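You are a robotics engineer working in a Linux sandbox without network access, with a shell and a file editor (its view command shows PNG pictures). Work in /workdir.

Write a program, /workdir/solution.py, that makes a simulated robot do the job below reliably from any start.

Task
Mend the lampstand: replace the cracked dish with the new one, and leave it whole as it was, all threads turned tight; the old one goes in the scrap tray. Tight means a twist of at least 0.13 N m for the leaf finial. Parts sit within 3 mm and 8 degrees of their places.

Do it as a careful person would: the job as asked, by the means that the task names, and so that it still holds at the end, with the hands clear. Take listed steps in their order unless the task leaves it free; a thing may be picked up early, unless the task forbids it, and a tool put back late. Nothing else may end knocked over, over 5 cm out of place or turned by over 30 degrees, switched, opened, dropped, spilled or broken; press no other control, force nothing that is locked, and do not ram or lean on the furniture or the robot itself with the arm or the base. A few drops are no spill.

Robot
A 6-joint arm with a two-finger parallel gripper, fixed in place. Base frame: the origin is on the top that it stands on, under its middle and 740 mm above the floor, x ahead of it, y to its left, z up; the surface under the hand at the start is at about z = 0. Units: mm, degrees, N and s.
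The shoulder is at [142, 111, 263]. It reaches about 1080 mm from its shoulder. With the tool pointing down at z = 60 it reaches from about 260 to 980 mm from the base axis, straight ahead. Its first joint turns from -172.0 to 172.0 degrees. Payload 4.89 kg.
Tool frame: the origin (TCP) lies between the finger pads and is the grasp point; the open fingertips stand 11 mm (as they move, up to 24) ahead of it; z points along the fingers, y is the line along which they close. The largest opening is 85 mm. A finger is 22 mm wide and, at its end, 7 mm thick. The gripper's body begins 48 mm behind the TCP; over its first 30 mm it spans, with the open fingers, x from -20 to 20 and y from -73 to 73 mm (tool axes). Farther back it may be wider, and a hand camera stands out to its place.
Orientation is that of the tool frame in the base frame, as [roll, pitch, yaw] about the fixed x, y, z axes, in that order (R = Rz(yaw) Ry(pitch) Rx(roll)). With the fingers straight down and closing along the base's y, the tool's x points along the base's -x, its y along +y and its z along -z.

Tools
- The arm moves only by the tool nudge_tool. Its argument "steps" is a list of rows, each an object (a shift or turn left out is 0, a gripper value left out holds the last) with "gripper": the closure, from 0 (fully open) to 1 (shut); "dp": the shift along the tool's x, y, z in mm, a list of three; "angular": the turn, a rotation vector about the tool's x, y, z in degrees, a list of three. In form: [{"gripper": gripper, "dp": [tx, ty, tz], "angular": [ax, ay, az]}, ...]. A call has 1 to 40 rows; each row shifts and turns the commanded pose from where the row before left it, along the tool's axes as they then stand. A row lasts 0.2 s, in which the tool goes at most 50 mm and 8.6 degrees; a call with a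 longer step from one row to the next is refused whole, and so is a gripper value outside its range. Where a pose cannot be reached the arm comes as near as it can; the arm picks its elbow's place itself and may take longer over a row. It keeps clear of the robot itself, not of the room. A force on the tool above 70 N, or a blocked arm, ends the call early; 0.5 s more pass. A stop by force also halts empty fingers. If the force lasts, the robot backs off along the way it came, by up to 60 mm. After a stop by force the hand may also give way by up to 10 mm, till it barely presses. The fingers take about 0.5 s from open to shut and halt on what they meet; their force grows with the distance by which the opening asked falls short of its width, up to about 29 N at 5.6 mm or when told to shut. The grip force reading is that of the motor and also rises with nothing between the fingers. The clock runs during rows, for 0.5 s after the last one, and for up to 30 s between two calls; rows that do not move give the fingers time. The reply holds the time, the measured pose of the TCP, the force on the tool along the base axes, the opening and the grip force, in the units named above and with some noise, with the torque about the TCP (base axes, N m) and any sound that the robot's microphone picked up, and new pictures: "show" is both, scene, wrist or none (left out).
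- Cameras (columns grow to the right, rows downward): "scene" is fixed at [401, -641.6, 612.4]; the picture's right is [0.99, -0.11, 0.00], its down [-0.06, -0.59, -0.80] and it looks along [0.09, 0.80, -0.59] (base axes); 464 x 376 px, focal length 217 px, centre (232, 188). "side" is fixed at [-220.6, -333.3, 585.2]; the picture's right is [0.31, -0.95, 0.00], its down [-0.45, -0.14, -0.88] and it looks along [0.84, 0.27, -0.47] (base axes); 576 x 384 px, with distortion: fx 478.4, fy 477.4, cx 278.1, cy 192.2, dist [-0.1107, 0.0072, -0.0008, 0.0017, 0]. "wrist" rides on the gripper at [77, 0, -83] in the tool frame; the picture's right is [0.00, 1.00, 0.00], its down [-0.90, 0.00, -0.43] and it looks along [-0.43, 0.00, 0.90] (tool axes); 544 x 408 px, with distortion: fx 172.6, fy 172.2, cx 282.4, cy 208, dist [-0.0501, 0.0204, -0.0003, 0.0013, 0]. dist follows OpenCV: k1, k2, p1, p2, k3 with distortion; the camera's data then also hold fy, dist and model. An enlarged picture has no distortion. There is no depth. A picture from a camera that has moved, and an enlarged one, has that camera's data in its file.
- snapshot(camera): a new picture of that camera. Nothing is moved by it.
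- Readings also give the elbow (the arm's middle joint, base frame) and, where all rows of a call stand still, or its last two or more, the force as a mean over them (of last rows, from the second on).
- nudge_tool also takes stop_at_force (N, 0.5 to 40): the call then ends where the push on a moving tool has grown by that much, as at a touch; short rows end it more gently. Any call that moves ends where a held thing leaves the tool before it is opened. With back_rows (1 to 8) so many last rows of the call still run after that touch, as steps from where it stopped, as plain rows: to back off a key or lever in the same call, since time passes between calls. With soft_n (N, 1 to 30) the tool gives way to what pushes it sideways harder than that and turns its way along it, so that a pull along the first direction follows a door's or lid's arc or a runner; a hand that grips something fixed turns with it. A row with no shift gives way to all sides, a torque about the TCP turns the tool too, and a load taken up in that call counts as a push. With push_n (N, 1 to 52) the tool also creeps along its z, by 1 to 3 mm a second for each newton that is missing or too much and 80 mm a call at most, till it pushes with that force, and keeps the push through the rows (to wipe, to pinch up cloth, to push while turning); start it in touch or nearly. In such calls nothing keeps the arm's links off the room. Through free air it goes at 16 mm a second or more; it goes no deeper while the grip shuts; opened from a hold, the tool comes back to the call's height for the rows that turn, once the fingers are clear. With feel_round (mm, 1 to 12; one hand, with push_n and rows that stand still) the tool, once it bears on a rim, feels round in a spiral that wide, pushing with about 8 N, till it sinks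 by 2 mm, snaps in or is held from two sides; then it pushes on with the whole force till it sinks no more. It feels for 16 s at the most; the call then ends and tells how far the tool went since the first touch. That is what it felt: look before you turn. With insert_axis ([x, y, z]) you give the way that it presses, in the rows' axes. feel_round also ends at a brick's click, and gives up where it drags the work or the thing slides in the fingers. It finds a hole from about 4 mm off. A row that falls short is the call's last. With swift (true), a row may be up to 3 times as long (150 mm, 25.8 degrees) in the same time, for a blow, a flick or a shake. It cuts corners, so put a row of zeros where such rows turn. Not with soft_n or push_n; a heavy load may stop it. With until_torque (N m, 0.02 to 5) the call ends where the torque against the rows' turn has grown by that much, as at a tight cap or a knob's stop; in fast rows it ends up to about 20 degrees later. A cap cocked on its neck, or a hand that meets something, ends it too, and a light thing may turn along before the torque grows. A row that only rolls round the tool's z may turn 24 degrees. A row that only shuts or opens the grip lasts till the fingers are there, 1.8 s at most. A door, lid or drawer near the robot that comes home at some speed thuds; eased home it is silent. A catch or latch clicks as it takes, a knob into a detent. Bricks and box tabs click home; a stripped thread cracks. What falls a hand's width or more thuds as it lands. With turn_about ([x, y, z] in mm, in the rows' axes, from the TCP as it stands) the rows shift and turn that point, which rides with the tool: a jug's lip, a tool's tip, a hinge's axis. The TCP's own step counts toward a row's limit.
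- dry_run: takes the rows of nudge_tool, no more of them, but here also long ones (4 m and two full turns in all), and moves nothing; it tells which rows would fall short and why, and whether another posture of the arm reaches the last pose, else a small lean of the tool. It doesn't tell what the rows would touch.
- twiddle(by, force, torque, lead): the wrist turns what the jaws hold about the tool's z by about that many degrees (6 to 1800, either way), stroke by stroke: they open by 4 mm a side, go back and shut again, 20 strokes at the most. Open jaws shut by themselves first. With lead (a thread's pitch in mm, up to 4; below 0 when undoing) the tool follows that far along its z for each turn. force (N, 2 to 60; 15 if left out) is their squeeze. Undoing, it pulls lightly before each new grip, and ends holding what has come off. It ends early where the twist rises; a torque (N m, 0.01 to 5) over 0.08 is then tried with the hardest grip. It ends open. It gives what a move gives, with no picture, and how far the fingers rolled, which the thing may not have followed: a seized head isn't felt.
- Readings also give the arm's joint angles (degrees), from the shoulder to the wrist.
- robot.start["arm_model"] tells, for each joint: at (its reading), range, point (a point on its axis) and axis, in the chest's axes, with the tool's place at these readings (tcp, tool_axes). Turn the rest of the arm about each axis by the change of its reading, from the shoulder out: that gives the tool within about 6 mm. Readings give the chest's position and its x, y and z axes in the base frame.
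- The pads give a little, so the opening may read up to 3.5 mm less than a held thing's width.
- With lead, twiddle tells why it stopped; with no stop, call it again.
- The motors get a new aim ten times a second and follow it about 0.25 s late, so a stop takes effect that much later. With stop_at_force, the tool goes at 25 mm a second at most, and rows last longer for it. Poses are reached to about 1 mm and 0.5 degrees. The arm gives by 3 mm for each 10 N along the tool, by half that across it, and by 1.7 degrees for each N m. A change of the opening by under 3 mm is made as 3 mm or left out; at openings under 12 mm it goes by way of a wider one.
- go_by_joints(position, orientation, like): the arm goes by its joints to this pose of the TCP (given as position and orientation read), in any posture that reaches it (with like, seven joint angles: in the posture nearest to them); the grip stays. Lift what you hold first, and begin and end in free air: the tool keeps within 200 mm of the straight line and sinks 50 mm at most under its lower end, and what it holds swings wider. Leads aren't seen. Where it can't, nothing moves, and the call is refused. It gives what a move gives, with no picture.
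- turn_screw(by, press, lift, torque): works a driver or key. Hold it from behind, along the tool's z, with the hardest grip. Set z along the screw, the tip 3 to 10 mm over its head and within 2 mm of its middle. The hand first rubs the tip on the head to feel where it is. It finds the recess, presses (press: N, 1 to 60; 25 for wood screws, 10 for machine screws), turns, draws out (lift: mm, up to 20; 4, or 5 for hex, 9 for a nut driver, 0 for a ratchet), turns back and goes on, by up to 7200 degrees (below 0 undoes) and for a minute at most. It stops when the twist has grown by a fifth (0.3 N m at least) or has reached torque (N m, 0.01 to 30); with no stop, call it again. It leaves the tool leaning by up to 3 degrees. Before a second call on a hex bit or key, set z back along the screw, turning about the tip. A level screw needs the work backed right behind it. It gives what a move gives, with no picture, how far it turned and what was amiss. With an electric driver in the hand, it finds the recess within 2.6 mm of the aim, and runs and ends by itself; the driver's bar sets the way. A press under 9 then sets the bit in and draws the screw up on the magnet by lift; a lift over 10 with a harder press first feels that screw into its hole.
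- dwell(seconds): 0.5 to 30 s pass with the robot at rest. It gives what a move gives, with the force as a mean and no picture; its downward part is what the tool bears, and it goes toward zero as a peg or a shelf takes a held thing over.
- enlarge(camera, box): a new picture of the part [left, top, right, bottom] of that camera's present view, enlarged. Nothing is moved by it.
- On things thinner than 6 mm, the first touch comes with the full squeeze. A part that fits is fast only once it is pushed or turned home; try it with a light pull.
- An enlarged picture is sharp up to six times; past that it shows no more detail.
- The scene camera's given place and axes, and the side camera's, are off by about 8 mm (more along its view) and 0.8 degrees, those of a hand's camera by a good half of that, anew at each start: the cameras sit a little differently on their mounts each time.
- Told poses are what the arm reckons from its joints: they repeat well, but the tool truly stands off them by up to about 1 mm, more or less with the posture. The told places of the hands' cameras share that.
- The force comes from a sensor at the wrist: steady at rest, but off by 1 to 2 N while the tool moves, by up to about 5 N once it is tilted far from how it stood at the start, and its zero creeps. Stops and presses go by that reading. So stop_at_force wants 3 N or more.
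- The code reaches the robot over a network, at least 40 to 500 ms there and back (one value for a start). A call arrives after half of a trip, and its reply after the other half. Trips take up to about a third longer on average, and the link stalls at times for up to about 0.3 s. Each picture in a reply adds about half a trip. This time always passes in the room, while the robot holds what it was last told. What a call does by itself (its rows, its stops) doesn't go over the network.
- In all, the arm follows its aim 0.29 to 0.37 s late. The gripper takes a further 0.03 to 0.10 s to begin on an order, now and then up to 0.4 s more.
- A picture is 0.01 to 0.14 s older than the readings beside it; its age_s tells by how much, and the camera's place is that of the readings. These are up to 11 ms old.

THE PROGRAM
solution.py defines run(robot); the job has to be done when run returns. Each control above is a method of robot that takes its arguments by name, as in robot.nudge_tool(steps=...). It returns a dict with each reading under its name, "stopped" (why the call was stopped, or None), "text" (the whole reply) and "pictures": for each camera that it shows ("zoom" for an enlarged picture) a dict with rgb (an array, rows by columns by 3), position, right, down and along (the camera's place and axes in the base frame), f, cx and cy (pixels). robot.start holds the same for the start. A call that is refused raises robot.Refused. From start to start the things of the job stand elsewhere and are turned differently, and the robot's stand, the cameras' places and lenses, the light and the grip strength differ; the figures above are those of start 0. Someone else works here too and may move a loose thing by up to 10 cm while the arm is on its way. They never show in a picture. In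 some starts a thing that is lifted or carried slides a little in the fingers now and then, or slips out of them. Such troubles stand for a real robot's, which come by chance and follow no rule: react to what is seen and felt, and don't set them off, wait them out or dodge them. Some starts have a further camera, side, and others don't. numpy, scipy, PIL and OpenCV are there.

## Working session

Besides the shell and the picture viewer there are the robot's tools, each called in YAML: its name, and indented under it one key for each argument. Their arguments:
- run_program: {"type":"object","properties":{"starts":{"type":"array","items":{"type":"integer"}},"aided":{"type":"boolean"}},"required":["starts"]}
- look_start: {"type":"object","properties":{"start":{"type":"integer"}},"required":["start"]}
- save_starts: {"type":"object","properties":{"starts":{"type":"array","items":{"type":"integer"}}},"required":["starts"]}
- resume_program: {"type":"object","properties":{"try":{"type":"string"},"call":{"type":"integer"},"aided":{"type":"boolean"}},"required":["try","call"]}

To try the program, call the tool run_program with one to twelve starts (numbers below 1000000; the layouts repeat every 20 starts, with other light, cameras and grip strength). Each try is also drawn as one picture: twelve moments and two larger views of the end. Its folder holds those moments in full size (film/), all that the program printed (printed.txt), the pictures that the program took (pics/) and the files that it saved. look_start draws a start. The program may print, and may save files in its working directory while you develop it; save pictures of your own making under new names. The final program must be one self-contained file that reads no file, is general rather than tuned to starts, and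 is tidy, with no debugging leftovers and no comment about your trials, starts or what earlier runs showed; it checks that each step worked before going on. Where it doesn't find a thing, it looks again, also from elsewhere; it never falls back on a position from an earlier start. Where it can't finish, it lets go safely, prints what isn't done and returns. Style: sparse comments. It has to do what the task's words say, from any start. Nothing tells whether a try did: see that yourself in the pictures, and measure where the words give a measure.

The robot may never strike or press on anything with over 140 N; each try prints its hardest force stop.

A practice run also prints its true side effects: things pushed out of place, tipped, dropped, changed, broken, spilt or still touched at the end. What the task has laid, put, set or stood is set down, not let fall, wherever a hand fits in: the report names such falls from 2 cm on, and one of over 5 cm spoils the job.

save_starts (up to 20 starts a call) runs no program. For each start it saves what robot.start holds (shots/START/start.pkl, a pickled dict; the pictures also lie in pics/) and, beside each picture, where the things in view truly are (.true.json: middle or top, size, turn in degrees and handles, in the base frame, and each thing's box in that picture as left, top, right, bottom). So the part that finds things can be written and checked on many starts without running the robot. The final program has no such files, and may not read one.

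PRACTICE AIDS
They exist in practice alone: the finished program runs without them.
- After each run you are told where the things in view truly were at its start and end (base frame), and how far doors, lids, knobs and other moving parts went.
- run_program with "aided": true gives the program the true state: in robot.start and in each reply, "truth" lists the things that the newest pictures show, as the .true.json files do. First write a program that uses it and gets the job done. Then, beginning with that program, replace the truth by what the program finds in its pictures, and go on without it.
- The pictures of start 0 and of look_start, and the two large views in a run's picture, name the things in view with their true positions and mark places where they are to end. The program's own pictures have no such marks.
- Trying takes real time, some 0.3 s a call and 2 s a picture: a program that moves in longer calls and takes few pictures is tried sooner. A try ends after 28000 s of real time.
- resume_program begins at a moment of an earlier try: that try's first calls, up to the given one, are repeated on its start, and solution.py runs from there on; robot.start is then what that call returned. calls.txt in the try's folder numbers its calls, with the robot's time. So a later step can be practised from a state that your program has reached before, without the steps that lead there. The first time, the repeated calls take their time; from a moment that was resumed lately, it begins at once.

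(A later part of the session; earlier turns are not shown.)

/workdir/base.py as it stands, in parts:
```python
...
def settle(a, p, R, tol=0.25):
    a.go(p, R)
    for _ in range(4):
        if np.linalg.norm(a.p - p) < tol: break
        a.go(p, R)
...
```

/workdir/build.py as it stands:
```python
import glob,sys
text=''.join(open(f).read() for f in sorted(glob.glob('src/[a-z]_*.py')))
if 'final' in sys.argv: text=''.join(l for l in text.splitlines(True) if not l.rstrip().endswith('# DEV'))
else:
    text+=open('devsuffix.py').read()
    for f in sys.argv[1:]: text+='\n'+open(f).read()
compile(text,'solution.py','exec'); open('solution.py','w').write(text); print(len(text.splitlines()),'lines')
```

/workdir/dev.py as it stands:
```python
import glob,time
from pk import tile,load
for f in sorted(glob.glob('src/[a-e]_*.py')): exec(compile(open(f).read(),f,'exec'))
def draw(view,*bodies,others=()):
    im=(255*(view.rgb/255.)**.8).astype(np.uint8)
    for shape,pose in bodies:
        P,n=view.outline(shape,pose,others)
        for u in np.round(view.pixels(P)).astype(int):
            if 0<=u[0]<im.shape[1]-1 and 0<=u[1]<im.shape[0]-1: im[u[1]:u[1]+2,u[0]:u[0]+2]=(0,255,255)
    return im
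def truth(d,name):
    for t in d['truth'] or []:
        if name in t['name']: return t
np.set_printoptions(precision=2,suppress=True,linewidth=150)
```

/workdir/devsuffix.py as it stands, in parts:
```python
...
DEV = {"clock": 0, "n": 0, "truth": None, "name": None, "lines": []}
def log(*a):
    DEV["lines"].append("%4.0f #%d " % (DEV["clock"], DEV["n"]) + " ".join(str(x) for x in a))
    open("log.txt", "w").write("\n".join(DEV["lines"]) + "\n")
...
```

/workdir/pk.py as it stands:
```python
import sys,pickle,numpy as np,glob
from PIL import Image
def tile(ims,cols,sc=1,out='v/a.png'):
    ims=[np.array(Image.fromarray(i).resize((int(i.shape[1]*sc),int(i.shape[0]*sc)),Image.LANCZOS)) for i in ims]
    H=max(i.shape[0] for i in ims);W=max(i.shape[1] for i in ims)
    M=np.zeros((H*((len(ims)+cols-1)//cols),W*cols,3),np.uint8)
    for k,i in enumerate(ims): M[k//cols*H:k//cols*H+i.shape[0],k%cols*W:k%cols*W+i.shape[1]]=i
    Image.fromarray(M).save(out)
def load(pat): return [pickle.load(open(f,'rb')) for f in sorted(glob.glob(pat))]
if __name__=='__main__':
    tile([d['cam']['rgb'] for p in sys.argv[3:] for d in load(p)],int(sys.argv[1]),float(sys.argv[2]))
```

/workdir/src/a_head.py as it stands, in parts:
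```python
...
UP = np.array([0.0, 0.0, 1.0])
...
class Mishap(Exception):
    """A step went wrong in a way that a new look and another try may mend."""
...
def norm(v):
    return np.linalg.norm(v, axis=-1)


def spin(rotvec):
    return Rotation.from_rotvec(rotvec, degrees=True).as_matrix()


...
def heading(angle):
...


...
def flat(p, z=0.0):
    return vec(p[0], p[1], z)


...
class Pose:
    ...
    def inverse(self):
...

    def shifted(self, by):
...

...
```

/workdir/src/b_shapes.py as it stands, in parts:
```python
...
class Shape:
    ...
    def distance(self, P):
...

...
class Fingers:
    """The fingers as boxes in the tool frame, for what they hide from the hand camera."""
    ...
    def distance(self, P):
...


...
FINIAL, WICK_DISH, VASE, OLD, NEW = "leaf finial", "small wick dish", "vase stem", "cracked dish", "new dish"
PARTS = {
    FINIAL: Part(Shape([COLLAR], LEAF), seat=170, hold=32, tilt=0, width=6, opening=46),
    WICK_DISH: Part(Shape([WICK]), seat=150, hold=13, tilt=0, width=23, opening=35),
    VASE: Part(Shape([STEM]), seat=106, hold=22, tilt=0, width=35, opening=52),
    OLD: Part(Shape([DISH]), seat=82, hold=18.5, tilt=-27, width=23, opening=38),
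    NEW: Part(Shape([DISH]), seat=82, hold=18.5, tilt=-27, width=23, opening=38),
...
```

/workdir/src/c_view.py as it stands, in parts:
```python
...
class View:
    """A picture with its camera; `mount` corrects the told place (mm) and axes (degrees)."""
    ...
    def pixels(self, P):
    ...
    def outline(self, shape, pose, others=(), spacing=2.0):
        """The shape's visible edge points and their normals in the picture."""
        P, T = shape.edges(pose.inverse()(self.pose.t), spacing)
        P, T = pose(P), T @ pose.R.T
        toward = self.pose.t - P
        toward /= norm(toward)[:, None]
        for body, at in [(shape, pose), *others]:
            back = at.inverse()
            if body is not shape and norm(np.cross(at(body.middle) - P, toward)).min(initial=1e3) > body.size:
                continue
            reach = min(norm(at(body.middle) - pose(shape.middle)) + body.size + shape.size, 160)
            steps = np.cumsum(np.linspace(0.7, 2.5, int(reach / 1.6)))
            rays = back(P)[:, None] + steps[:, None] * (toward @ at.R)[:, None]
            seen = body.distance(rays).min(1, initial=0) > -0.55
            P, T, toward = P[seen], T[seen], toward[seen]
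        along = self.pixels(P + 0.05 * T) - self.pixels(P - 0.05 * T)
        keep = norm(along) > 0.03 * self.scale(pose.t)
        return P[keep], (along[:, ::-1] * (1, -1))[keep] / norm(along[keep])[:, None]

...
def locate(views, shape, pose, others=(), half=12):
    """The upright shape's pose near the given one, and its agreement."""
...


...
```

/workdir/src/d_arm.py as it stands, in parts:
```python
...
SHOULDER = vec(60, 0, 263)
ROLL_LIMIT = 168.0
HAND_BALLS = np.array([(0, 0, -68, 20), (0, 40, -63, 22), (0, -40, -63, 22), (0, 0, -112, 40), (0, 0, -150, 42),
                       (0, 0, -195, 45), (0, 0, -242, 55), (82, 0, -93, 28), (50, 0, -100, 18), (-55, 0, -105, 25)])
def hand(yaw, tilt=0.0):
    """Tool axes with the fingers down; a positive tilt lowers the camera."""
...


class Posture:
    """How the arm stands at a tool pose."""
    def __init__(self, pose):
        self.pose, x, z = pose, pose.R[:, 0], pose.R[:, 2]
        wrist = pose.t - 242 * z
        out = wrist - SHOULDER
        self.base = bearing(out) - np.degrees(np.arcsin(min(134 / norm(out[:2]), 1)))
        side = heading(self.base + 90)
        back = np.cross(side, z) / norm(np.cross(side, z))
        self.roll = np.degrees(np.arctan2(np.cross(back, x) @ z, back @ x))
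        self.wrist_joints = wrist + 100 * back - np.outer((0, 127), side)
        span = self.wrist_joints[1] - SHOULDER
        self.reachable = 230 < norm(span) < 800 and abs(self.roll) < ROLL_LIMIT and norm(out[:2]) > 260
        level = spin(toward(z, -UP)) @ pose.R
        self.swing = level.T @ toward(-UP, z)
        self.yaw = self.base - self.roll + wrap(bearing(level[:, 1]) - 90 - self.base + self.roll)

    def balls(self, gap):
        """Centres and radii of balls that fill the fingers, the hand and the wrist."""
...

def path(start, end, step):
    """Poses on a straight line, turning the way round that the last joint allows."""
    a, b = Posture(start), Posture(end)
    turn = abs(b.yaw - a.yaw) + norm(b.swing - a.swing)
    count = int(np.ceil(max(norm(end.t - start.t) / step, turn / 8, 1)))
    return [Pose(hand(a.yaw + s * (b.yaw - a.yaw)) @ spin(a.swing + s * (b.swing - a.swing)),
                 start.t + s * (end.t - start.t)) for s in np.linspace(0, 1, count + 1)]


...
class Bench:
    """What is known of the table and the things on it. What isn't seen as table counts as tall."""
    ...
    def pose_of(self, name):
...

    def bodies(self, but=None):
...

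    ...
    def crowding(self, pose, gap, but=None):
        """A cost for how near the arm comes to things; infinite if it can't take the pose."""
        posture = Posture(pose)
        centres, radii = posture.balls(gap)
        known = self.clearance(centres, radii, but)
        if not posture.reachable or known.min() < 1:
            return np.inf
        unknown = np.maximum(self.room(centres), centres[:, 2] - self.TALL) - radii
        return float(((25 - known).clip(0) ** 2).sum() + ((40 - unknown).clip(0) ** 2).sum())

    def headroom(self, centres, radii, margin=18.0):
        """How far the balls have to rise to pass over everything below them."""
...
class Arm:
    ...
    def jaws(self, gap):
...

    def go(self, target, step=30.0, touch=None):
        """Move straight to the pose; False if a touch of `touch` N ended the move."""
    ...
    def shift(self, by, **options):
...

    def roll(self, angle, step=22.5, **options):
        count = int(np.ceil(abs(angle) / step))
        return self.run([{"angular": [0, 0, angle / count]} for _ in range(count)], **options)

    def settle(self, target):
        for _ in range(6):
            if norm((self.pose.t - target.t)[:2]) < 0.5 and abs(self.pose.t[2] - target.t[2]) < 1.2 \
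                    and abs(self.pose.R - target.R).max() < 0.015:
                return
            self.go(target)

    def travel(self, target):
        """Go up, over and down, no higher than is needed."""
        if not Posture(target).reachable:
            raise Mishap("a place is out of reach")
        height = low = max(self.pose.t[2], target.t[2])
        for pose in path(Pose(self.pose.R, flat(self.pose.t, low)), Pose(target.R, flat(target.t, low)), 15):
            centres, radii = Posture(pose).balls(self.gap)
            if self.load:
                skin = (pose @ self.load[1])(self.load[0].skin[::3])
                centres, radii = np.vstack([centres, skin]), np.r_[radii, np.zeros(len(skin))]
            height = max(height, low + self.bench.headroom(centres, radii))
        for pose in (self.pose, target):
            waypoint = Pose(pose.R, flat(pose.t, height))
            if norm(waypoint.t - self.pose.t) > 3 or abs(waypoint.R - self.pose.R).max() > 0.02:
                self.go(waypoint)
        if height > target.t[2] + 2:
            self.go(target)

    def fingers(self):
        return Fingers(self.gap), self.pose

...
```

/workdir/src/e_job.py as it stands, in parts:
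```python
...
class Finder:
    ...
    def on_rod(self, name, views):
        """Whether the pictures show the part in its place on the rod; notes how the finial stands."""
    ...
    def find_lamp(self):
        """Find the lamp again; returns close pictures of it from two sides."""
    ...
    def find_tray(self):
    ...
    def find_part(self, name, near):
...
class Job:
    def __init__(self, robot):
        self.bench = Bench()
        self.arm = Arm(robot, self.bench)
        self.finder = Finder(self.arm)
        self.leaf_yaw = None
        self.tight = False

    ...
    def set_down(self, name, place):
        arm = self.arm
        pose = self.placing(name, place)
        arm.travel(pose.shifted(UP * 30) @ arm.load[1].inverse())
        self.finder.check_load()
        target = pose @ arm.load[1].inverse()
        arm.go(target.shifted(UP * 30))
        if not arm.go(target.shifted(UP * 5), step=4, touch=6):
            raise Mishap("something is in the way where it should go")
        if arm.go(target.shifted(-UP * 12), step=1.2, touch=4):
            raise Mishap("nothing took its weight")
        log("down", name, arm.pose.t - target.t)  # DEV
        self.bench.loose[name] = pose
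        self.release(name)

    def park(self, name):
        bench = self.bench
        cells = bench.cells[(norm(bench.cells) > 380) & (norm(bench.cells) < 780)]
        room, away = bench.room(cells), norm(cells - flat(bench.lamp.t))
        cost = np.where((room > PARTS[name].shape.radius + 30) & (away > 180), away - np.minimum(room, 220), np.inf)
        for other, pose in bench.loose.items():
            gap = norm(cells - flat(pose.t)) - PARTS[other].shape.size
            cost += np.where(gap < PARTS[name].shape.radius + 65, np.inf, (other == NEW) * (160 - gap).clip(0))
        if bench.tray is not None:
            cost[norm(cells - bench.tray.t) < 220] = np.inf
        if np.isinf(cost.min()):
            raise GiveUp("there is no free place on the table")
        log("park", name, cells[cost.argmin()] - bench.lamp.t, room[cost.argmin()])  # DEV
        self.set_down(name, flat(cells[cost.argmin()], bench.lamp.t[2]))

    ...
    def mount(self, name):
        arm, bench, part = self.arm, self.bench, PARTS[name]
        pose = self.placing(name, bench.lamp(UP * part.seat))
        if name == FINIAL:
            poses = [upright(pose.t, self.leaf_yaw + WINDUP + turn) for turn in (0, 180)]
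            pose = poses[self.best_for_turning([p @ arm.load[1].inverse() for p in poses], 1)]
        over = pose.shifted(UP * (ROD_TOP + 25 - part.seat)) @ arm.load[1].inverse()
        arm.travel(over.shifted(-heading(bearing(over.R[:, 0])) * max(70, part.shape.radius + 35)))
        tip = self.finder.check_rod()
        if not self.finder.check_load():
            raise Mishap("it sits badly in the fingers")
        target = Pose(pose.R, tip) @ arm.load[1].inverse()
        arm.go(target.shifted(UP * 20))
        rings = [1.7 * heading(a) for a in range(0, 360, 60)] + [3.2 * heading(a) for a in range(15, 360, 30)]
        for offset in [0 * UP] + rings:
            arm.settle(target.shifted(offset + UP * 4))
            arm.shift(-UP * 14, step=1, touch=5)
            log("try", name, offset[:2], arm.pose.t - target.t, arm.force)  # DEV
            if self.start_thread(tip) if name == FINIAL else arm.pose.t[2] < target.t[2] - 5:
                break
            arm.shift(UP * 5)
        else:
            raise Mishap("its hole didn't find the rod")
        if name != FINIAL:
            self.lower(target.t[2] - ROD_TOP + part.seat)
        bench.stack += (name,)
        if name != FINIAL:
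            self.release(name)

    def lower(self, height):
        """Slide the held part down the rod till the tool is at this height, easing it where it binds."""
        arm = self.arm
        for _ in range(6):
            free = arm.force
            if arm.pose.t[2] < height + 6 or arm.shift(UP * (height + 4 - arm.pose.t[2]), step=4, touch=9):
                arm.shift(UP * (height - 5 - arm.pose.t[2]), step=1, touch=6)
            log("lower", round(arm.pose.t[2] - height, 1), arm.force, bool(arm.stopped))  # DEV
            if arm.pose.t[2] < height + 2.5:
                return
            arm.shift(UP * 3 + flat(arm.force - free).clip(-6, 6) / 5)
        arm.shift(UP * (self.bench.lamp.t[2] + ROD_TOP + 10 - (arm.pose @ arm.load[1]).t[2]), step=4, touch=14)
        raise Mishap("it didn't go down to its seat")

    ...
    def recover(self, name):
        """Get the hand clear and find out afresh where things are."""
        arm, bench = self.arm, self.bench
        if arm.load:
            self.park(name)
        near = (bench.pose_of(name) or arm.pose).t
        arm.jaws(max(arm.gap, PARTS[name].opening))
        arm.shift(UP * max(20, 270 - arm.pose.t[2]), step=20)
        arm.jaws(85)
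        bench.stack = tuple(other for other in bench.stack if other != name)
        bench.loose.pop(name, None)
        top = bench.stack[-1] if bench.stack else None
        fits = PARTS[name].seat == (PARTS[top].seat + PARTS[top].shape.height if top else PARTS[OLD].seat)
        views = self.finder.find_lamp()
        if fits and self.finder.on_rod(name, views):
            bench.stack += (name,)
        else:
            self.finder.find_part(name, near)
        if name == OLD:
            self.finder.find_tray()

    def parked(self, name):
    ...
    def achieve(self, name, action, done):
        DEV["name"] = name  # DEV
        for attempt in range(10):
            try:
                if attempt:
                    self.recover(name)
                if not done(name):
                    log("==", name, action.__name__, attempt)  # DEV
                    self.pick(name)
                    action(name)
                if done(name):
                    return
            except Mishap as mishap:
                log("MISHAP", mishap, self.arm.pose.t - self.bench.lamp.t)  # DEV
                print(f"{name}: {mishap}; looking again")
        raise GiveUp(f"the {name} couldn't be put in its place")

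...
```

```bash
cd /workdir && python - <<'E'
s=open('src/d_arm.py').read()
s=s.replace("ROLL_LIMIT = 168.0\n","ROLL_LIMIT, STRETCH_LIMIT = 168.0, 795.0\n")
s=s.replace('''        span = self.wrist_joints[1] - SHOULDER
        self.reachable = 230 < norm(span) < 800 and abs(self.roll) < ROLL_LIMIT and norm(out[:2]) > 260''','''        self.stretch = norm(self.wrist_joints[1] - SHOULDER)
        self.reachable = 230 < self.stretch < STRETCH_LIMIT and abs(self.roll) < ROLL_LIMIT and norm(out[:2]) > 260''')
s=s.replace('''def path(start, end, step):''','''def drawn_in(pose):
    """The pose, moved toward the base as far as it would overstretch the arm."""
    for _ in range(4):
        posture = Posture(pose)
        if posture.stretch < STRETCH_LIMIT + 5:
            break
        pose = pose.shifted((STRETCH_LIMIT + 4 - posture.stretch) * heading(posture.base))
    return pose


def path(start, end, step):''')
s=s.replace('''    return [Pose(hand(a.yaw + s * (b.yaw - a.yaw)) @ spin(a.swing + s * (b.swing - a.swing)),
                 start.t + s * (end.t - start.t)) for s in np.linspace(0, 1, count + 1)]''','''    poses = [Pose(hand(a.yaw + s * (b.yaw - a.yaw)) @ spin(a.swing + s * (b.swing - a.swing)),
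                  start.t + s * (end.t - start.t)) for s in np.linspace(0, 1, count + 1)]
    return [start] + [drawn_in(pose) for pose in poses[1:-1]] + [end]''')
s=s.replace('''        return float(((25 - known).clip(0) ** 2).sum() + ((40 - unknown).clip(0) ** 2).sum())''','''        return float(((25 - known).clip(0) ** 2).sum() + ((40 - unknown).clip(0) ** 2).sum()
                     + max(posture.stretch - 700, 0))''')
a=s.index("        height = low = max(self.pose.t[2], target.t[2])"); b=s.index("    def fingers(self):")
s=s[:a]+'''        height = 0.0
        for pose in path(self.pose, target, 15):
            centres, radii = Posture(pose).balls(self.gap)
            if self.load:
                skin = (pose @ self.load[1])(self.load[0].skin[::3])
                centres, radii = np.vstack([centres, skin]), np.r_[radii, np.zeros(len(skin))]
            height = max(height, pose.t[2] + self.bench.headroom(centres, radii))
        for pose in (self.pose, target):
            if height > pose.t[2] + 2:
                self.go(drawn_in(Pose(pose.R, flat(pose.t, height))))
        self.go(target)

'''+s[b:]
s=s.replace('''    def roll(self, angle''','''    def press(self, depth, force, step=1.0):
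        """Creep down by up to this depth; True if a touch was felt twice over."""
        target = self.pose.shifted(-UP * depth)
        for _ in range(4):
            height = self.pose.t[2]
            if self.go(Pose(self.pose.R, flat(self.pose.t, target.t[2])), step, force):
                return False
            if _ and height - self.pose.t[2] < 1.2:
                break
        return True

    def roll(self, angle''').replace("for _ in range(4):\n            height","for count in range(4):\n            height").replace("if _ and height","if count and height")
s=s.replace('''        target = self.pose.shifted(-UP * depth)
        for count''','''        bottom = self.pose.t[2] - depth
        for count''').replace("flat(self.pose.t, target.t[2])), step, force)","flat(self.pose.t, bottom)), step, force)")
s=s.replace("if norm((self.pose.t - target.t)[:2]) < 0.5 and abs(self.pose.t[2] - target.t[2]) < 1.2","if norm((self.pose.t - target.t)[:2]) < 0.6 and abs(self.pose.t[2] - target.t[2]) < 1.5")
open('src/d_arm.py','w').write(s)
s=open('src/e_job.py').read()
s=s.replace('''        if not arm.go(target.shifted(UP * 5), step=4, touch=6):
            raise Mishap("something is in the way where it should go")
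        if arm.go(target.shifted(-UP * 12), step=1.2, touch=4):''','''        if arm.press(25, 7, step=4):
            raise Mishap("something is in the way where it should go")
        if not arm.press(17, 4.5):''')
s=s.replace("            arm.shift(-UP * 14, step=1, touch=5)\n","            arm.press(14, 5)\n")
s=s.replace('''            if arm.pose.t[2] < height + 6 or arm.shift(UP * (height + 4 - arm.pose.t[2]), step=4, touch=9):
                arm.shift(UP * (height - 5 - arm.pose.t[2]), step=1, touch=6)''','''            if arm.pose.t[2] < height + 6 or not arm.press(arm.pose.t[2] - height - 4, 9, step=4):
                arm.press(arm.pose.t[2] - height + 5, 5)''')
open('src/e_job.py','w').write(s)
E
python build.py
```

```text
1312 lines
```

run_program:
  starts: [2,1,0,3]
  aided: true

```text
start 2: the program ran to its end; ended at 922 s after 507 calls; force stops 0; side effects: lp dish is still touched; picture: runs/010_start2/film.png
truly, at the start (base frame, mm): new dish middle [709.0, -403.0, 12.0], turned -128.0 degrees; vase stem middle [573.0, -205.0, 128.0], turned -45.0 degrees; small wick dish middle [573.0, -205.0, 160.0], turned -45.0 degrees; leaf finial middle [573.0, -205.0, 199.0], turned -45.0 degrees; cracked dish middle [573.0, -205.0, 94.0], turned -45.0 degrees; scrap tray top [817.0, -244.0, 4.0], turned -45.0 degrees
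truly, at the end (base frame, mm): new dish middle [548.0, -293.0, 216.0], turned -128.0 degrees; vase stem middle [491.0, -364.0, 22.0], turned -60.0 degrees; small wick dish middle [395.0, -240.0, 10.0], turned -53.0 degrees; leaf finial middle [427.0, -100.0, 29.0], turned 120.0 degrees; cracked dish middle [818.0, -243.0, 16.0], turned 82.0 degrees; scrap tray top [817.0, -244.0, 4.0], turned -45.0 degrees; lamp foot middle [572.0, -204.0, 90.0], turned -44.0 degrees; scrap tray middle [817.0, -244.0, 9.0], turned -45.0 degrees; leaflet middle [694.0, 95.0, 133.0], turned -56.0 degrees
new dish: the lampstand isn't where it was; looking again
new dish: the lampstand isn't where it was; looking again
new dish: the lampstand isn't where it was; looking again
new dish: the lampstand isn't where it was; looking again
new dish: the lampstand isn't where it was; looking again
new dish: the lampstand isn't where it was; looking again
new dish: the lampstand isn't where it was; looking again
new dish: the lampstand isn't where it was; looking again
new dish: the lampstand isn't where it was; looking again
new dish: the lampstand isn't where it was; looking again
Not done: the new dish couldn't be put in its place.

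start 1: the program ran to its end; ended at 796 s after 491 calls; force stops 0; side effects: lp dish is still touched; picture: runs/010_start1/film.png
truly, at the start (base frame, mm): new dish middle [683.0, -469.0, 12.0], turned -143.0 degrees; vase stem middle [538.0, -240.0, 128.0], turned -45.0 degrees; small wick dish middle [538.0, -240.0, 160.0], turned -45.0 degrees; leaf finial middle [538.0, -240.0, 199.0], turned -45.0 degrees; cracked dish middle [537.0, -240.0, 94.0], turned -45.0 degrees; scrap tray top [781.0, -279.0, 4.0], turned -45.0 degrees; leaflet middle [741.0, 39.0, 133.0], turned -46.0 degrees
truly, at the end (base frame, mm): new dish middle [491.0, -319.0, 215.0], turned -142.0 degrees; vase stem middle [341.0, -245.0, 22.0], turned -60.0 degrees; small wick dish middle [391.0, -135.0, 10.0], turned -43.0 degrees; leaf finial middle [396.0, -352.0, 29.0], turned 107.0 degrees; cracked dish middle [785.0, -280.0, 16.0], turned -59.0 degrees; scrap tray top [781.0, -279.0, 4.0], turned -45.0 degrees; lamp foot middle [537.0, -240.0, 90.0], turned -45.0 degrees; scrap tray middle [781.0, -279.0, 9.0], turned -45.0 degrees
new dish: the lampstand isn't where it was; looking again
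new dish: the lampstand isn't where it was; looking again
new dish: the lampstand isn't where it was; looking again
new dish: the lampstand isn't where it was; looking again
new dish: the lampstand isn't where it was; looking again
new dish: the lampstand isn't where it was; looking again
new dish: the lampstand isn't where it was; looking again
new dish: the lampstand isn't where it was; looking again
new dish: a part slipped out of the fingers; looking again
new dish: the lampstand isn't where it was; looking again
Not done: the new dish couldn't be put in its place.

start 0: the program ran to its end; ended at 846 s after 489 calls; force stops 0; side effects: lp dish is still touched; picture: runs/010_start0/film.png
truly, at the start (base frame, mm): new dish middle [833.0, -119.0, 12.0], turned -90.0 degrees; vase stem middle [600.0, -90.0, 128.0], turned 0.0 degrees; small wick dish middle [600.0, -90.0, 160.0], turned 0.0 degrees; leaf finial middle [600.0, -90.0, 199.0], turned 0.0 degrees; cracked dish middle [600.0, -90.0, 94.0], turned 0.0 degrees; scrap tray top [800.0, 55.0, 4.0], turned 0.0 degrees; leaflet middle [418.0, 140.0, 133.0], turned -10.0 degrees; lamp foot middle [600.0, -90.0, 90.0], turned 0.0 degrees
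truly, at the end (base frame, mm): new dish middle [667.0, -155.0, 216.0], turned -68.0 degrees; vase stem middle [425.0, -150.0, 22.0], turned -15.0 degrees; small wick dish middle [665.0, -259.0, 10.0], turned -15.0 degrees; leaf finial middle [499.0, -239.0, 29.0], turned 163.0 degrees; cracked dish middle [801.0, 55.0, 16.0], turned 53.0 degrees; scrap tray top [800.0, 55.0, 4.0], turned 0.0 degrees; lamp foot middle [600.0, -91.0, 90.0], turned 0.0 degrees; scrap tray middle [800.0, 55.0, 9.0], turned 0.0 degrees
new dish: the lampstand isn't where it was; looking again
new dish: the lampstand isn't where it was; looking again
new dish: a part slipped out of the fingers; looking again
new dish: a part slipped out of the fingers; looking again
new dish: the lampstand isn't where it was; looking again
new dish: the lampstand isn't where it was; looking again
new dish: the lampstand isn't where it was; looking again
new dish: the lampstand isn't where it was; looking again
new dish: the lampstand isn't where it was; looking again
new dish: the lampstand isn't where it was; looking again
Not done: the new dish couldn't be put in its place.

start 3: the program ran to its end; ended at 275 s after 140 calls; force stops 0; side effects: lp small is still touched; picture: runs/010_start3/film.png
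truly, at the start (base frame, mm): new dish middle [540.0, -534.0, 12.0], turned 170.0 degrees; vase stem middle [502.0, -276.0, 128.0], turned -45.0 degrees; small wick dish middle [502.0, -276.0, 160.0], turned -45.0 degrees; leaf finial middle [502.0, -276.0, 199.0], turned -45.0 degrees; cracked dish middle [502.0, -276.0, 94.0], turned -45.0 degrees; scrap tray top [746.0, -314.0, 4.0], turned -45.0 degrees; leaflet middle [592.0, -4.0, 133.0], turned -42.0 degrees
truly, at the end (base frame, mm): new dish middle [540.0, -534.0, 12.0], turned 170.0 degrees; vase stem middle [502.0, -275.0, 128.0], turned -45.0 degrees; small wick dish middle [501.0, -275.0, 204.0], turned -54.0 degrees; leaf finial middle [325.0, -311.0, 29.0], turned 90.0 degrees; cracked dish middle [502.0, -275.0, 94.0], turned -45.0 degrees; scrap tray top [746.0, -314.0, 4.0], turned -45.0 degrees; lamp foot middle [502.0, -275.0, 90.0], turned -45.0 degrees; leaflet middle [592.0, -4.0, 133.0], turned -42.0 degrees; scrap tray middle [746.0, -314.0, 9.0], turned -45.0 degrees
small wick dish: there is no room for the hand; looking again
small wick dish: there is no room for the hand; looking again
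small wick dish: there is no room for the hand; looking again
small wick dish: there is no room for the hand; looking again
small wick dish: there is no room for the hand; looking again
small wick dish: there is no room for the hand; looking again
small wick dish: there is no room for the hand; looking again
small wick dish: there is no room for the hand; looking again
small wick dish: there is no room for the hand; looking again
small wick dish: there is no room for the hand; looking again
Not done: the small wick dish couldn't be put in its place.
```

```bash
cd /workdir; for s in 2 1 0 3; do echo "--$s"; grep -h "MISHAP\|SHORT\|FAIL\|END\|STOP\|HEARD\| try \|lower\|on_rod" runs/010_start$s/log.txt | cut -c1-150; done
```

```text
--2
  26 #9 on_rod leaf finial 0.64 [  0.1  -0.  169.8] 134.5 T:[-0.7  0.5 -1.2] tilt 0 yaw -45.0
 380 #31 MISHAP the lampstand isn't where it was [-26.6 -98.  238. ]
 411 #35 on_rod new dish 0.01 [ 2. -0. 80.] 0.0 T:[-70.1 182.7  78.9] tilt 0 yaw -128.0
 441 #40 MISHAP the lampstand isn't where it was [-25.6 -97.4 238.9]
 472 #44 on_rod new dish 0.01 [ 2.  -0.  80.1] 0.0 T:[-71.2 182.5  79. ] tilt 0 yaw -127.0
 501 #49 MISHAP the lampstand isn't where it was [-26.4 -97.5 238.2]
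 531 #53 on_rod new dish 0.02 [ 2.2 -0.  79.7] 0.0 T:[-70.8 181.4  78.6] tilt 0 yaw -127.0
 560 #58 MISHAP the lampstand isn't where it was [-26.5 -98.8 238.8]
 591 #62 on_rod new dish 0.01 [ 2.2 -0.2 79.3] 0.0 T:[-70.9 181.4  78.3] tilt 0 yaw -127.0
 621 #67 MISHAP the lampstand isn't where it was [-25.7 -98.8 238.8]
 652 #71 on_rod new dish 0.01 [ 2.3 -0.2 79.3] 0.0 T:[-70.8 181.3  78.3] tilt 0 yaw -127.0
 682 #76 MISHAP the lampstand isn't where it was [-26.5 -97.9 238.7]
 713 #80 on_rod new dish 0.01 [ 2.3  0.1 79.6] 0.0 T:[-71.  181.6  78.5] tilt 0 yaw -128.0
 742 #85 MISHAP the lampstand isn't where it was [-25.4 -97.7 239. ]
 773 #89 on_rod new dish 0.02 [ 2.3  0.2 79.4] 0.0 T:[-69.8 181.8  78.3] tilt 0 yaw -128.0
 801 #94 MISHAP the lampstand isn't where it was [-25.3 -98.1 239.6]
 832 #98 on_rod new dish 0.0 [ 1.9 -0.1 79.9] 0.0 T:[-70.2 182.5  78.8] tilt 0 yaw -128.0
 862 #103 MISHAP the lampstand isn't where it was [-26.3 -98.2 237.8]
 892 #107 on_rod new dish 0.01 [ 2.2 -0.1 80. ] 0.0 T:[-70.9 181.6  78.9] tilt 0 yaw -128.0
 922 #112 MISHAP the lampstand isn't where it was [-26.1 -97.8 237.9]
 922 #112 FAIL the new dish couldn't be put in its place
--1
  24 #9 on_rod leaf finial 0.59 [  0.1  -0.2 170. ] 134.2 T:[-0.7 -0.2 -0.4] tilt 0 yaw -45.0
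 327 #29 MISHAP the lampstand isn't where it was [-50.6 -87.9 239. ]
 354 #33 on_rod new dish -0.03 [-0.4 -0.4 82.6] 0.0 T:[-58.4 169.2  82.3] tilt 0 yaw -142.0
 381 #38 MISHAP the lampstand isn't where it was [-50.  -87.2 237.3]
 408 #42 on_rod new dish -0.04 [-0.3  0.  83.4] 0.0 T:[-58.5 169.6  83.1] tilt 0 yaw -142.0
 435 #47 MISHAP the lampstand isn't where it was [-51.  -87.9 238.2]
 463 #51 on_rod new dish -0.04 [-0.1 -0.4 82.2] 0.0 T:[-58.2 169.2  81.9] tilt 0 yaw -142.0
 488 #56 MISHAP the lampstand isn't where it was [-50.3 -86.7 238.9]
 516 #60 on_rod new dish -0.04 [-0.2  0.1 83.1] 0.0 T:[-59.2 169.9  82.7] tilt 0 yaw -142.0
 544 #65 MISHAP the lampstand isn't where it was [-50.7 -88.5 238.3]
 572 #69 on_rod new dish -0.03 [-0.6 -0.  83. ] 0.0 T:[-59.7 169.6  82.7] tilt 0 yaw -142.0
 598 #74 MISHAP the lampstand isn't where it was [-50.8 -87.7 239. ]
 625 #78 on_rod new dish -0.03 [-0.4 -0.4 82.6] 0.0 T:[-58.3 169.1  82.3] tilt 0 yaw -142.0
 651 #83 MISHAP the lampstand isn't where it was [-51.1 -87.8 238.1]
 679 #87 on_rod new dish -0.03 [-0.2 -0.  83.5] 0.0 T:[-59.2 170.6  83.2] tilt 0 yaw -142.0
 704 #92 MISHAP the lampstand isn't where it was [-51.  -88.2 237.9]
 732 #96 on_rod new dish -0.04 [ 0.   0.2 83.5] 0.0 T:[-58.  170.   83.2] tilt 0 yaw -142.0
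 755 #100 STOP [ 591.1 -416.8  163.2] stopped in row 4: the held thing left the tool; the commanded pose is 
 756 #100 MISHAP a part slipped out of the fingers [  54.2 -177.6  163.6]
 770 #102 on_rod new dish -0.02 [-0.1  0.  82.2] 0.0 T:[-64.1 171.8  81.9] tilt 0 yaw -142.0
 796 #107 MISHAP the lampstand isn't where it was [-50.5 -87.1 238.3]
 796 #107 FAIL the new dish couldn't be put in its place
--0
  26 #9 on_rod leaf finial 0.63 [ -0.1  -0.  169.8] -0.1 T:[ 1.  -0.8 -0.8] tilt 0 yaw 0.0
 347 #29 MISHAP the lampstand isn't where it was [-51.2 -87.9 236.9]
 381 #33 on_rod new dish -0.03 [-2.1 -0.4 81.5] 0.0 T:[269.  178.2  80.9] tilt 0 yaw -128.0
 408 #38 MISHAP the lampstand isn't where it was [ 26.5 -97.6 237.6]
 442 #42 on_rod new dish -0.03 [-0.1 -1.1 82.8] 0.0 T:[271.5 177.7  82.2] tilt 0 yaw -128.0
 464 #46 STOP [ 327.1 -278.3  155.6] stopped in row 4: the held thing left the tool; the commanded pose is 
 466 #46 MISHAP a part slipped out of the fingers [-274.5 -187.1  156.2]
 483 #48 on_rod new dish -0.02 [-0.  -0.7 82.8] 0.0 T:[268.6 178.   82.2] tilt 0 yaw -131.0
 508 #52 STOP [ 329.5 -276.5  231.2] stopped in row 6: the held thing left the tool; the commanded pose is 
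 510 #52 MISHAP a part slipped out of the fingers [-272.1 -185.2  231.8]
 525 #54 on_rod new dish -0.03 [ 1.8  0.2 79.8] 0.0 T:[271.1 176.9  79.2] tilt 0 yaw -137.0
 553 #59 MISHAP the lampstand isn't where it was [ 26.4 -97.4 238.2]
 585 #63 on_rod new dish -0.04 [ 0.6 -0.2 83.5] 0.0 T:[  22.  -182.8   82.8] tilt 0 yaw -68.0
 620 #68 MISHAP the lampstand isn't where it was [-71.9 -72.4 238.2]
 650 #72 on_rod new dish -0.04 [-0.2 -1.3 82.6] 0.0 T:[155.5 -92.8  81.9] tilt 0 yaw -53.0
 677 #77 MISHAP the lampstand isn't where it was [ 72.1 -72.4 237.7]
 705 #81 on_rod new dish -0.04 [ 1.9 -0.1 80.3] 0.0 T:[158.5 -92.6  79.6] tilt 0 yaw -53.0
 732 #86 MISHAP the lampstand isn't where it was [ 71.7 -70.6 237.2]
 761 #90 on_rod new dish -0.04 [ 0.5 -1.1 82.2] 0.0 T:[157.1 -95.6  81.5] tilt 0 yaw -68.0
 789 #95 MISHAP the lampstand isn't where it was [ 71.7 -72.1 238.7]
 818 #99 on_rod new dish -0.04 [-0.  -1.2 82.5] 0.0 T:[156.6 -93.6  81.8] tilt 0 yaw -68.0
 845 #104 MISHAP the lampstand isn't where it was [ 73.  -71.1 239.5]
 845 #104 FAIL the new dish couldn't be put in its place
--3
  28 #9 on_rod leaf finial 0.62 [ -0.   0. 170.] 135.2 T:[-0.2  0.3 -0.5] tilt 0 yaw -45.0
 275 #18 MISHAP there is no room for the hand [ -0.7   0.5 225.5]
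 275 #18 MISHAP there is no room for the hand [ -0.7   0.5 225.5]
 275 #18 MISHAP there is no room for the hand [ -0.7   0.5 225.5]
 275 #18 MISHAP there is no room for the hand [ -0.7   0.5 225.5]
 275 #18 MISHAP there is no room for the hand [ -0.7   0.5 225.5]
 275 #18 MISHAP there is no room for the hand [ -0.7   0.5 225.5]
 275 #18 MISHAP there is no room for the hand [ -0.7   0.5 225.5]
 275 #18 MISHAP there is no room for the hand [ -0.7   0.5 225.5]
 275 #18 MISHAP there is no room for the hand [ -0.7   0.5 225.5]
 275 #18 MISHAP there is no room for the hand [ -0.7   0.5 225.5]
 275 #18 FAIL the small wick dish couldn't be put in its place
```

```bash
cd /workdir && cat >> dev.py <<'E'
def state(d):
    b=Bench(); P=lambda p: None if p is None else Pose(*p)
    b.lamp=P(d['lamp']); b.tray=P(d['tray']); b.stack=d['stack']; b.finial=P(d['finial']); b.loose={k:P(v) for k,v in d['loose'].items()}
    tool=Pose(d['R'],d['p']); way=[(Fingers(d['gap']),tool)]+([(PARTS[d['name']].shape,tool@P(d['load']))] if d['load'] else [])
    return View(d['cam'],d['mount']),b,way
E
sed -i "s|for f in sorted(glob.glob('src/\[a-e\]_\*.py')): exec(compile(open(f).read(),f,'exec'))|for f in sorted(glob.glob('src/[a-z]_*.py')): exec(compile(''.join(l if not l.rstrip().endswith('# DEV') else '\\\\n' for l in open(f)),f,'exec'))|" dev.py; head -3 dev.py; grep -h "lamp 0" runs/010_start*/log.txt | awk 'NR%6==1' | cut -c1-100; grep -h "park" runs/010_start3/log.txt | head -4 | cut -c1-100; python - <<'E'
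from dev import *
ims=[]
for f in ['runs/010_start2/d031*','runs/010_start0/d029*','runs/010_start2/d035*']:
    d=load(f)[0]; v,b,way=state(d); ims+=[v.rgb,draw(v,*b.bodies()[:1],others=way)]
tile(ims,4,.8)
E
```

```text
import glob,time
from pk import tile,load
for f in sorted(glob.glob('src/[a-z]_*.py')): exec(compile(''.join(l if not l.rstrip().endswith('# DEV') else '\n' for l in open(f)),f,'exec'))
 347 #29 lamp 0 0.24 [ 0.4 -0.   0. ] T:[ 1.3 -0.5]
 553 #59 lamp 0 0.25 [ 0.3 -0.5  0. ] T:[ 1.6 -0.8]
 732 #86 lamp 0 0.22 [ 0.3 -0.2  0. ] T:[ 1.9 -0.7]
 354 #33 find_lamp 0.63 [ 537.  -239.3   -0.4] T:[-0.   0.7]
 516 #60 find_lamp 0.63 [ 536.9 -239.2   -0.4] T:[-0.1  0.8]
 679 #87 find_lamp 0.62 [ 537.1 -239.3   -0.4] T:[0.1 0.7]
 411 #35 find_lamp 0.64 [ 571.9 -203.3   -1.1] T:[-0.1  0.7]
 591 #62 find_lamp 0.64 [ 571.9 -203.4   -1.1] T:[-0.1  0.6]
 773 #89 find_lamp 0.64 [ 571.8 -203.4   -1.1] T:[-0.2  0.6]
  52 #14 == leaf finial park 0
 238 #15 park leaf finial [-177.1  -34.7    0.4] 251.04780421266383
 254 #17 == small wick dish park 0
 275 #18 park small wick dish [-151.7  100.     0.4] 200.0
```

View /workdir/v/a.png

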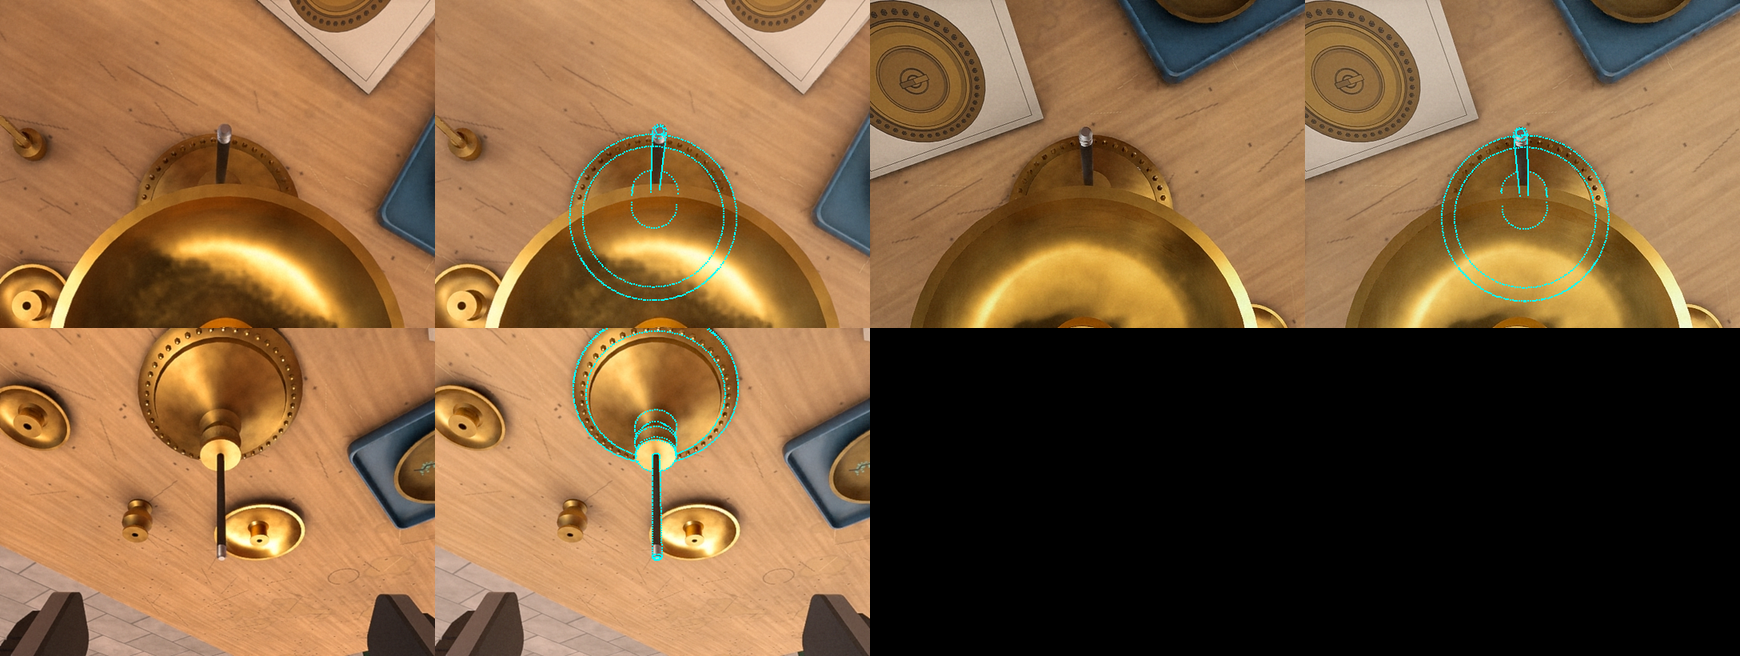

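```bash
cd /workdir && python - <<'E'
s=open('src/c_view.py').read()
a=s.index("        toward = self.pose.t - P\n"); b=s.index("        along = self.pixels(P + 0.05 * T)")
s=s[:a]+'''        for body, at in [(shape, pose), *others]:
            local = at.inverse()(P)
            rays = at.inverse()(self.pose.t) - local
            rays /= norm(rays)[:, None]
            nearest = ((body.middle - local) * rays).sum(1)
            near = norm(np.cross(body.middle - local, rays)) < body.size + 1
            steps = np.maximum(nearest[near] - body.size, 0.7)[:, None] + np.arange(0, 2 * body.size, 1.5)
            seen = ~near
            seen[near] = body.distance(local[near, None] + steps[..., None] * rays[near, None]).min(1) > -0.55
            P, T = P[seen], T[seen]
'''+s[b:]
open('src/c_view.py','w').write(s)
s=open('src/d_arm.py').read()
s=s.replace("230 < self.stretch","190 < self.stretch").replace("norm(out[:2]) > 260","norm(out[:2]) > 240")
open('src/d_arm.py','w').write(s)
s=open('src/e_job.py').read()
s=s.replace("max(70, part.shape.radius + 35)","max(75, 2.1 * part.shape.radius)")
s=s.replace("cells = bench.cells[(norm(bench.cells) > 380) & (norm(bench.cells) < 780)]","cells = bench.cells[abs(norm(bench.cells - flat(SHOULDER)) - 560) < 170]")
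s=s.replace('''        if arm.load:
            self.park(name)
        near = (bench.pose_of(name) or arm.pose).t
        arm.jaws(max(arm.gap, PARTS[name].opening))
        arm.shift(UP * max(20, 270 - arm.pose.t[2]), step=20)
        arm.jaws(85)
        bench.stack = tuple(other for other in bench.stack if other != name)
        bench.loose.pop(name, None)
        top = bench.stack[-1] if bench.stack else None
        fits = PARTS[name].seat == (PARTS[top].seat + PARTS[top].shape.height if top else PARTS[OLD].seat)
        views = self.finder.find_lamp()
        if fits and self.finder.on_rod(name, views):
            bench.stack += (name,)
        else:
            self.finder.find_part(name, near)
        if name == OLD:
            self.finder.find_tray()
''','''        near, held = (bench.pose_of(name) or arm.pose).t, arm.load
        self.clear_hand()
        if held:
            self.finder.find_lamp()
        else:
            bench.stack = tuple(other for other in bench.stack if other != name)
            bench.loose.pop(name, None)
            if self.finder.on_rod(name, self.finder.find_lamp()):
                bench.stack += (name,)
            else:
                self.finder.find_part(name, near)
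        if name == OLD:
            self.finder.find_tray()

    def clear_hand(self):
        """Set down what is held, open the fingers and rise."""
        arm = self.arm
        if arm.load:
            self.park(self.part)
        arm.jaws(max(arm.gap, PARTS[self.part].opening))
        arm.go(drawn_in(arm.pose.shifted(UP * max(20, 280 - arm.pose.t[2]))), step=20)
        arm.jaws(85)
''')
s=s.replace('''        DEV["name"] = name  # DEV
''','''        self.part = name
        DEV["name"] = name  # DEV
''').replace("        self.leaf_yaw = None\n","        self.part, self.leaf_yaw = FINIAL, None\n").replace("range(10):\n            try","range(8):\n            try")
s+='''        job.clear_hand()
'''
open('src/e_job.py','w').write(s)
E
python - <<'E'
from dev import *
for f in ['runs/010_start2/d031*','runs/010_start0/d029*','runs/010_start2/d035*','runs/010_start2/d014*','runs/010_start2/d020*']:
    d=load(f)[0]; v,b,way=state(d); t=time.time(); p,q=locate([v],*b.bodies()[0],way+b.bodies()[1:]); print(p.t-b.lamp.t,q,time.time()-t)
E
python build.py
cat > rep.py <<'E'
import sys,glob,re
run=sys.argv[1]; pat=sys.argv[2] if len(sys.argv)>2 else 'MISHAP|SHORT|FAIL|END|HEARD'; n=int(sys.argv[3]) if len(sys.argv)>3 else 12
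for d in sorted(glob.glob(f'runs/{run}_start*'),key=lambda x:int(x.split('start')[1])):
    try: L=[l.strip()[:150] for l in open(d+'/log.txt') if re.search(pat,l)]
    except OSError: L=['no log']
    print('--',d.split('_')[1]); print('\n'.join(L[:n]))
E
```

```text
[0.11 0.3  0.  ] 0.5201192097565016 0.13591933250427246
[ 0.44 -0.02  0.  ] 0.5698708860258358 0.11240458488464355
[-0.04  0.18  0.  ] 0.6617756450557801 0.10029196739196777
[-0.1   0.41  0.  ] 0.7917278938601621 0.19876766204833984
[0.16 0.06 0.  ] 0.7789140618015481 0.17879390716552734
1318 lines
```

run_program:
  starts: [2,3]
  aided: true

```text
start 2: the program ran to its end; ended at 737 s after 370 calls; force stops 0; side effects: none; picture: runs/011_start2/film.png
truly, at the start (base frame, mm): new dish middle [709.0, -403.0, 12.0], turned -128.0 degrees; vase stem middle [573.0, -205.0, 128.0], turned -45.0 degrees; small wick dish middle [573.0, -205.0, 160.0], turned -45.0 degrees; leaf finial middle [573.0, -205.0, 199.0], turned -45.0 degrees; cracked dish middle [573.0, -205.0, 94.0], turned -45.0 degrees; scrap tray top [817.0, -244.0, 4.0], turned -45.0 degrees
truly, at the end (base frame, mm): new dish middle [571.0, -204.0, 94.0], turned -127.0 degrees; vase stem middle [571.0, -204.0, 128.0], turned -46.0 degrees; small wick dish middle [571.0, -204.0, 160.0], turned -38.0 degrees; leaf finial middle [572.0, -204.0, 199.0], turned 130.0 degrees; cracked dish middle [820.0, -244.0, 16.0], turned 82.0 degrees; scrap tray top [817.0, -244.0, 4.0], turned -45.0 degrees; lamp foot middle [572.0, -204.0, 90.0], turned -45.0 degrees; leaflet middle [694.0, 95.0, 133.0], turned -56.0 degrees; scrap tray middle [817.0, -244.0, 9.0], turned -45.0 degrees
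Done: the new dish is on, the finial is tight and the cracked dish is in the tray.

start 3: the program ran to its end; ended at 747 s after 368 calls; force stops 0; side effects: none; picture: runs/011_start3/film.png
truly, at the start (base frame, mm): new dish middle [540.0, -534.0, 12.0], turned 170.0 degrees; vase stem middle [502.0, -276.0, 128.0], turned -45.0 degrees; small wick dish middle [502.0, -276.0, 160.0], turned -45.0 degrees; leaf finial middle [502.0, -276.0, 199.0], turned -45.0 degrees; cracked dish middle [502.0, -276.0, 94.0], turned -45.0 degrees; scrap tray top [746.0, -314.0, 4.0], turned -45.0 degrees; leaflet middle [592.0, -4.0, 133.0], turned -42.0 degrees
truly, at the end (base frame, mm): new dish middle [501.0, -274.0, 94.0], turned -170.0 degrees; vase stem middle [502.0, -275.0, 128.0], turned -65.0 degrees; small wick dish middle [502.0, -275.0, 160.0], turned -53.0 degrees; leaf finial middle [502.0, -275.0, 199.0], turned 115.0 degrees; cracked dish middle [749.0, -316.0, 16.0], turned -82.0 degrees; scrap tray top [746.0, -314.0, 4.0], turned -45.0 degrees; lamp foot middle [502.0, -275.0, 90.0], turned -45.0 degrees; leaflet middle [592.0, -4.0, 133.0], turned -42.0 degrees; scrap tray middle [746.0, -314.0, 9.0], turned -45.0 degrees
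Done: the new dish is on, the finial is tight and the cracked dish is in the tray.
```

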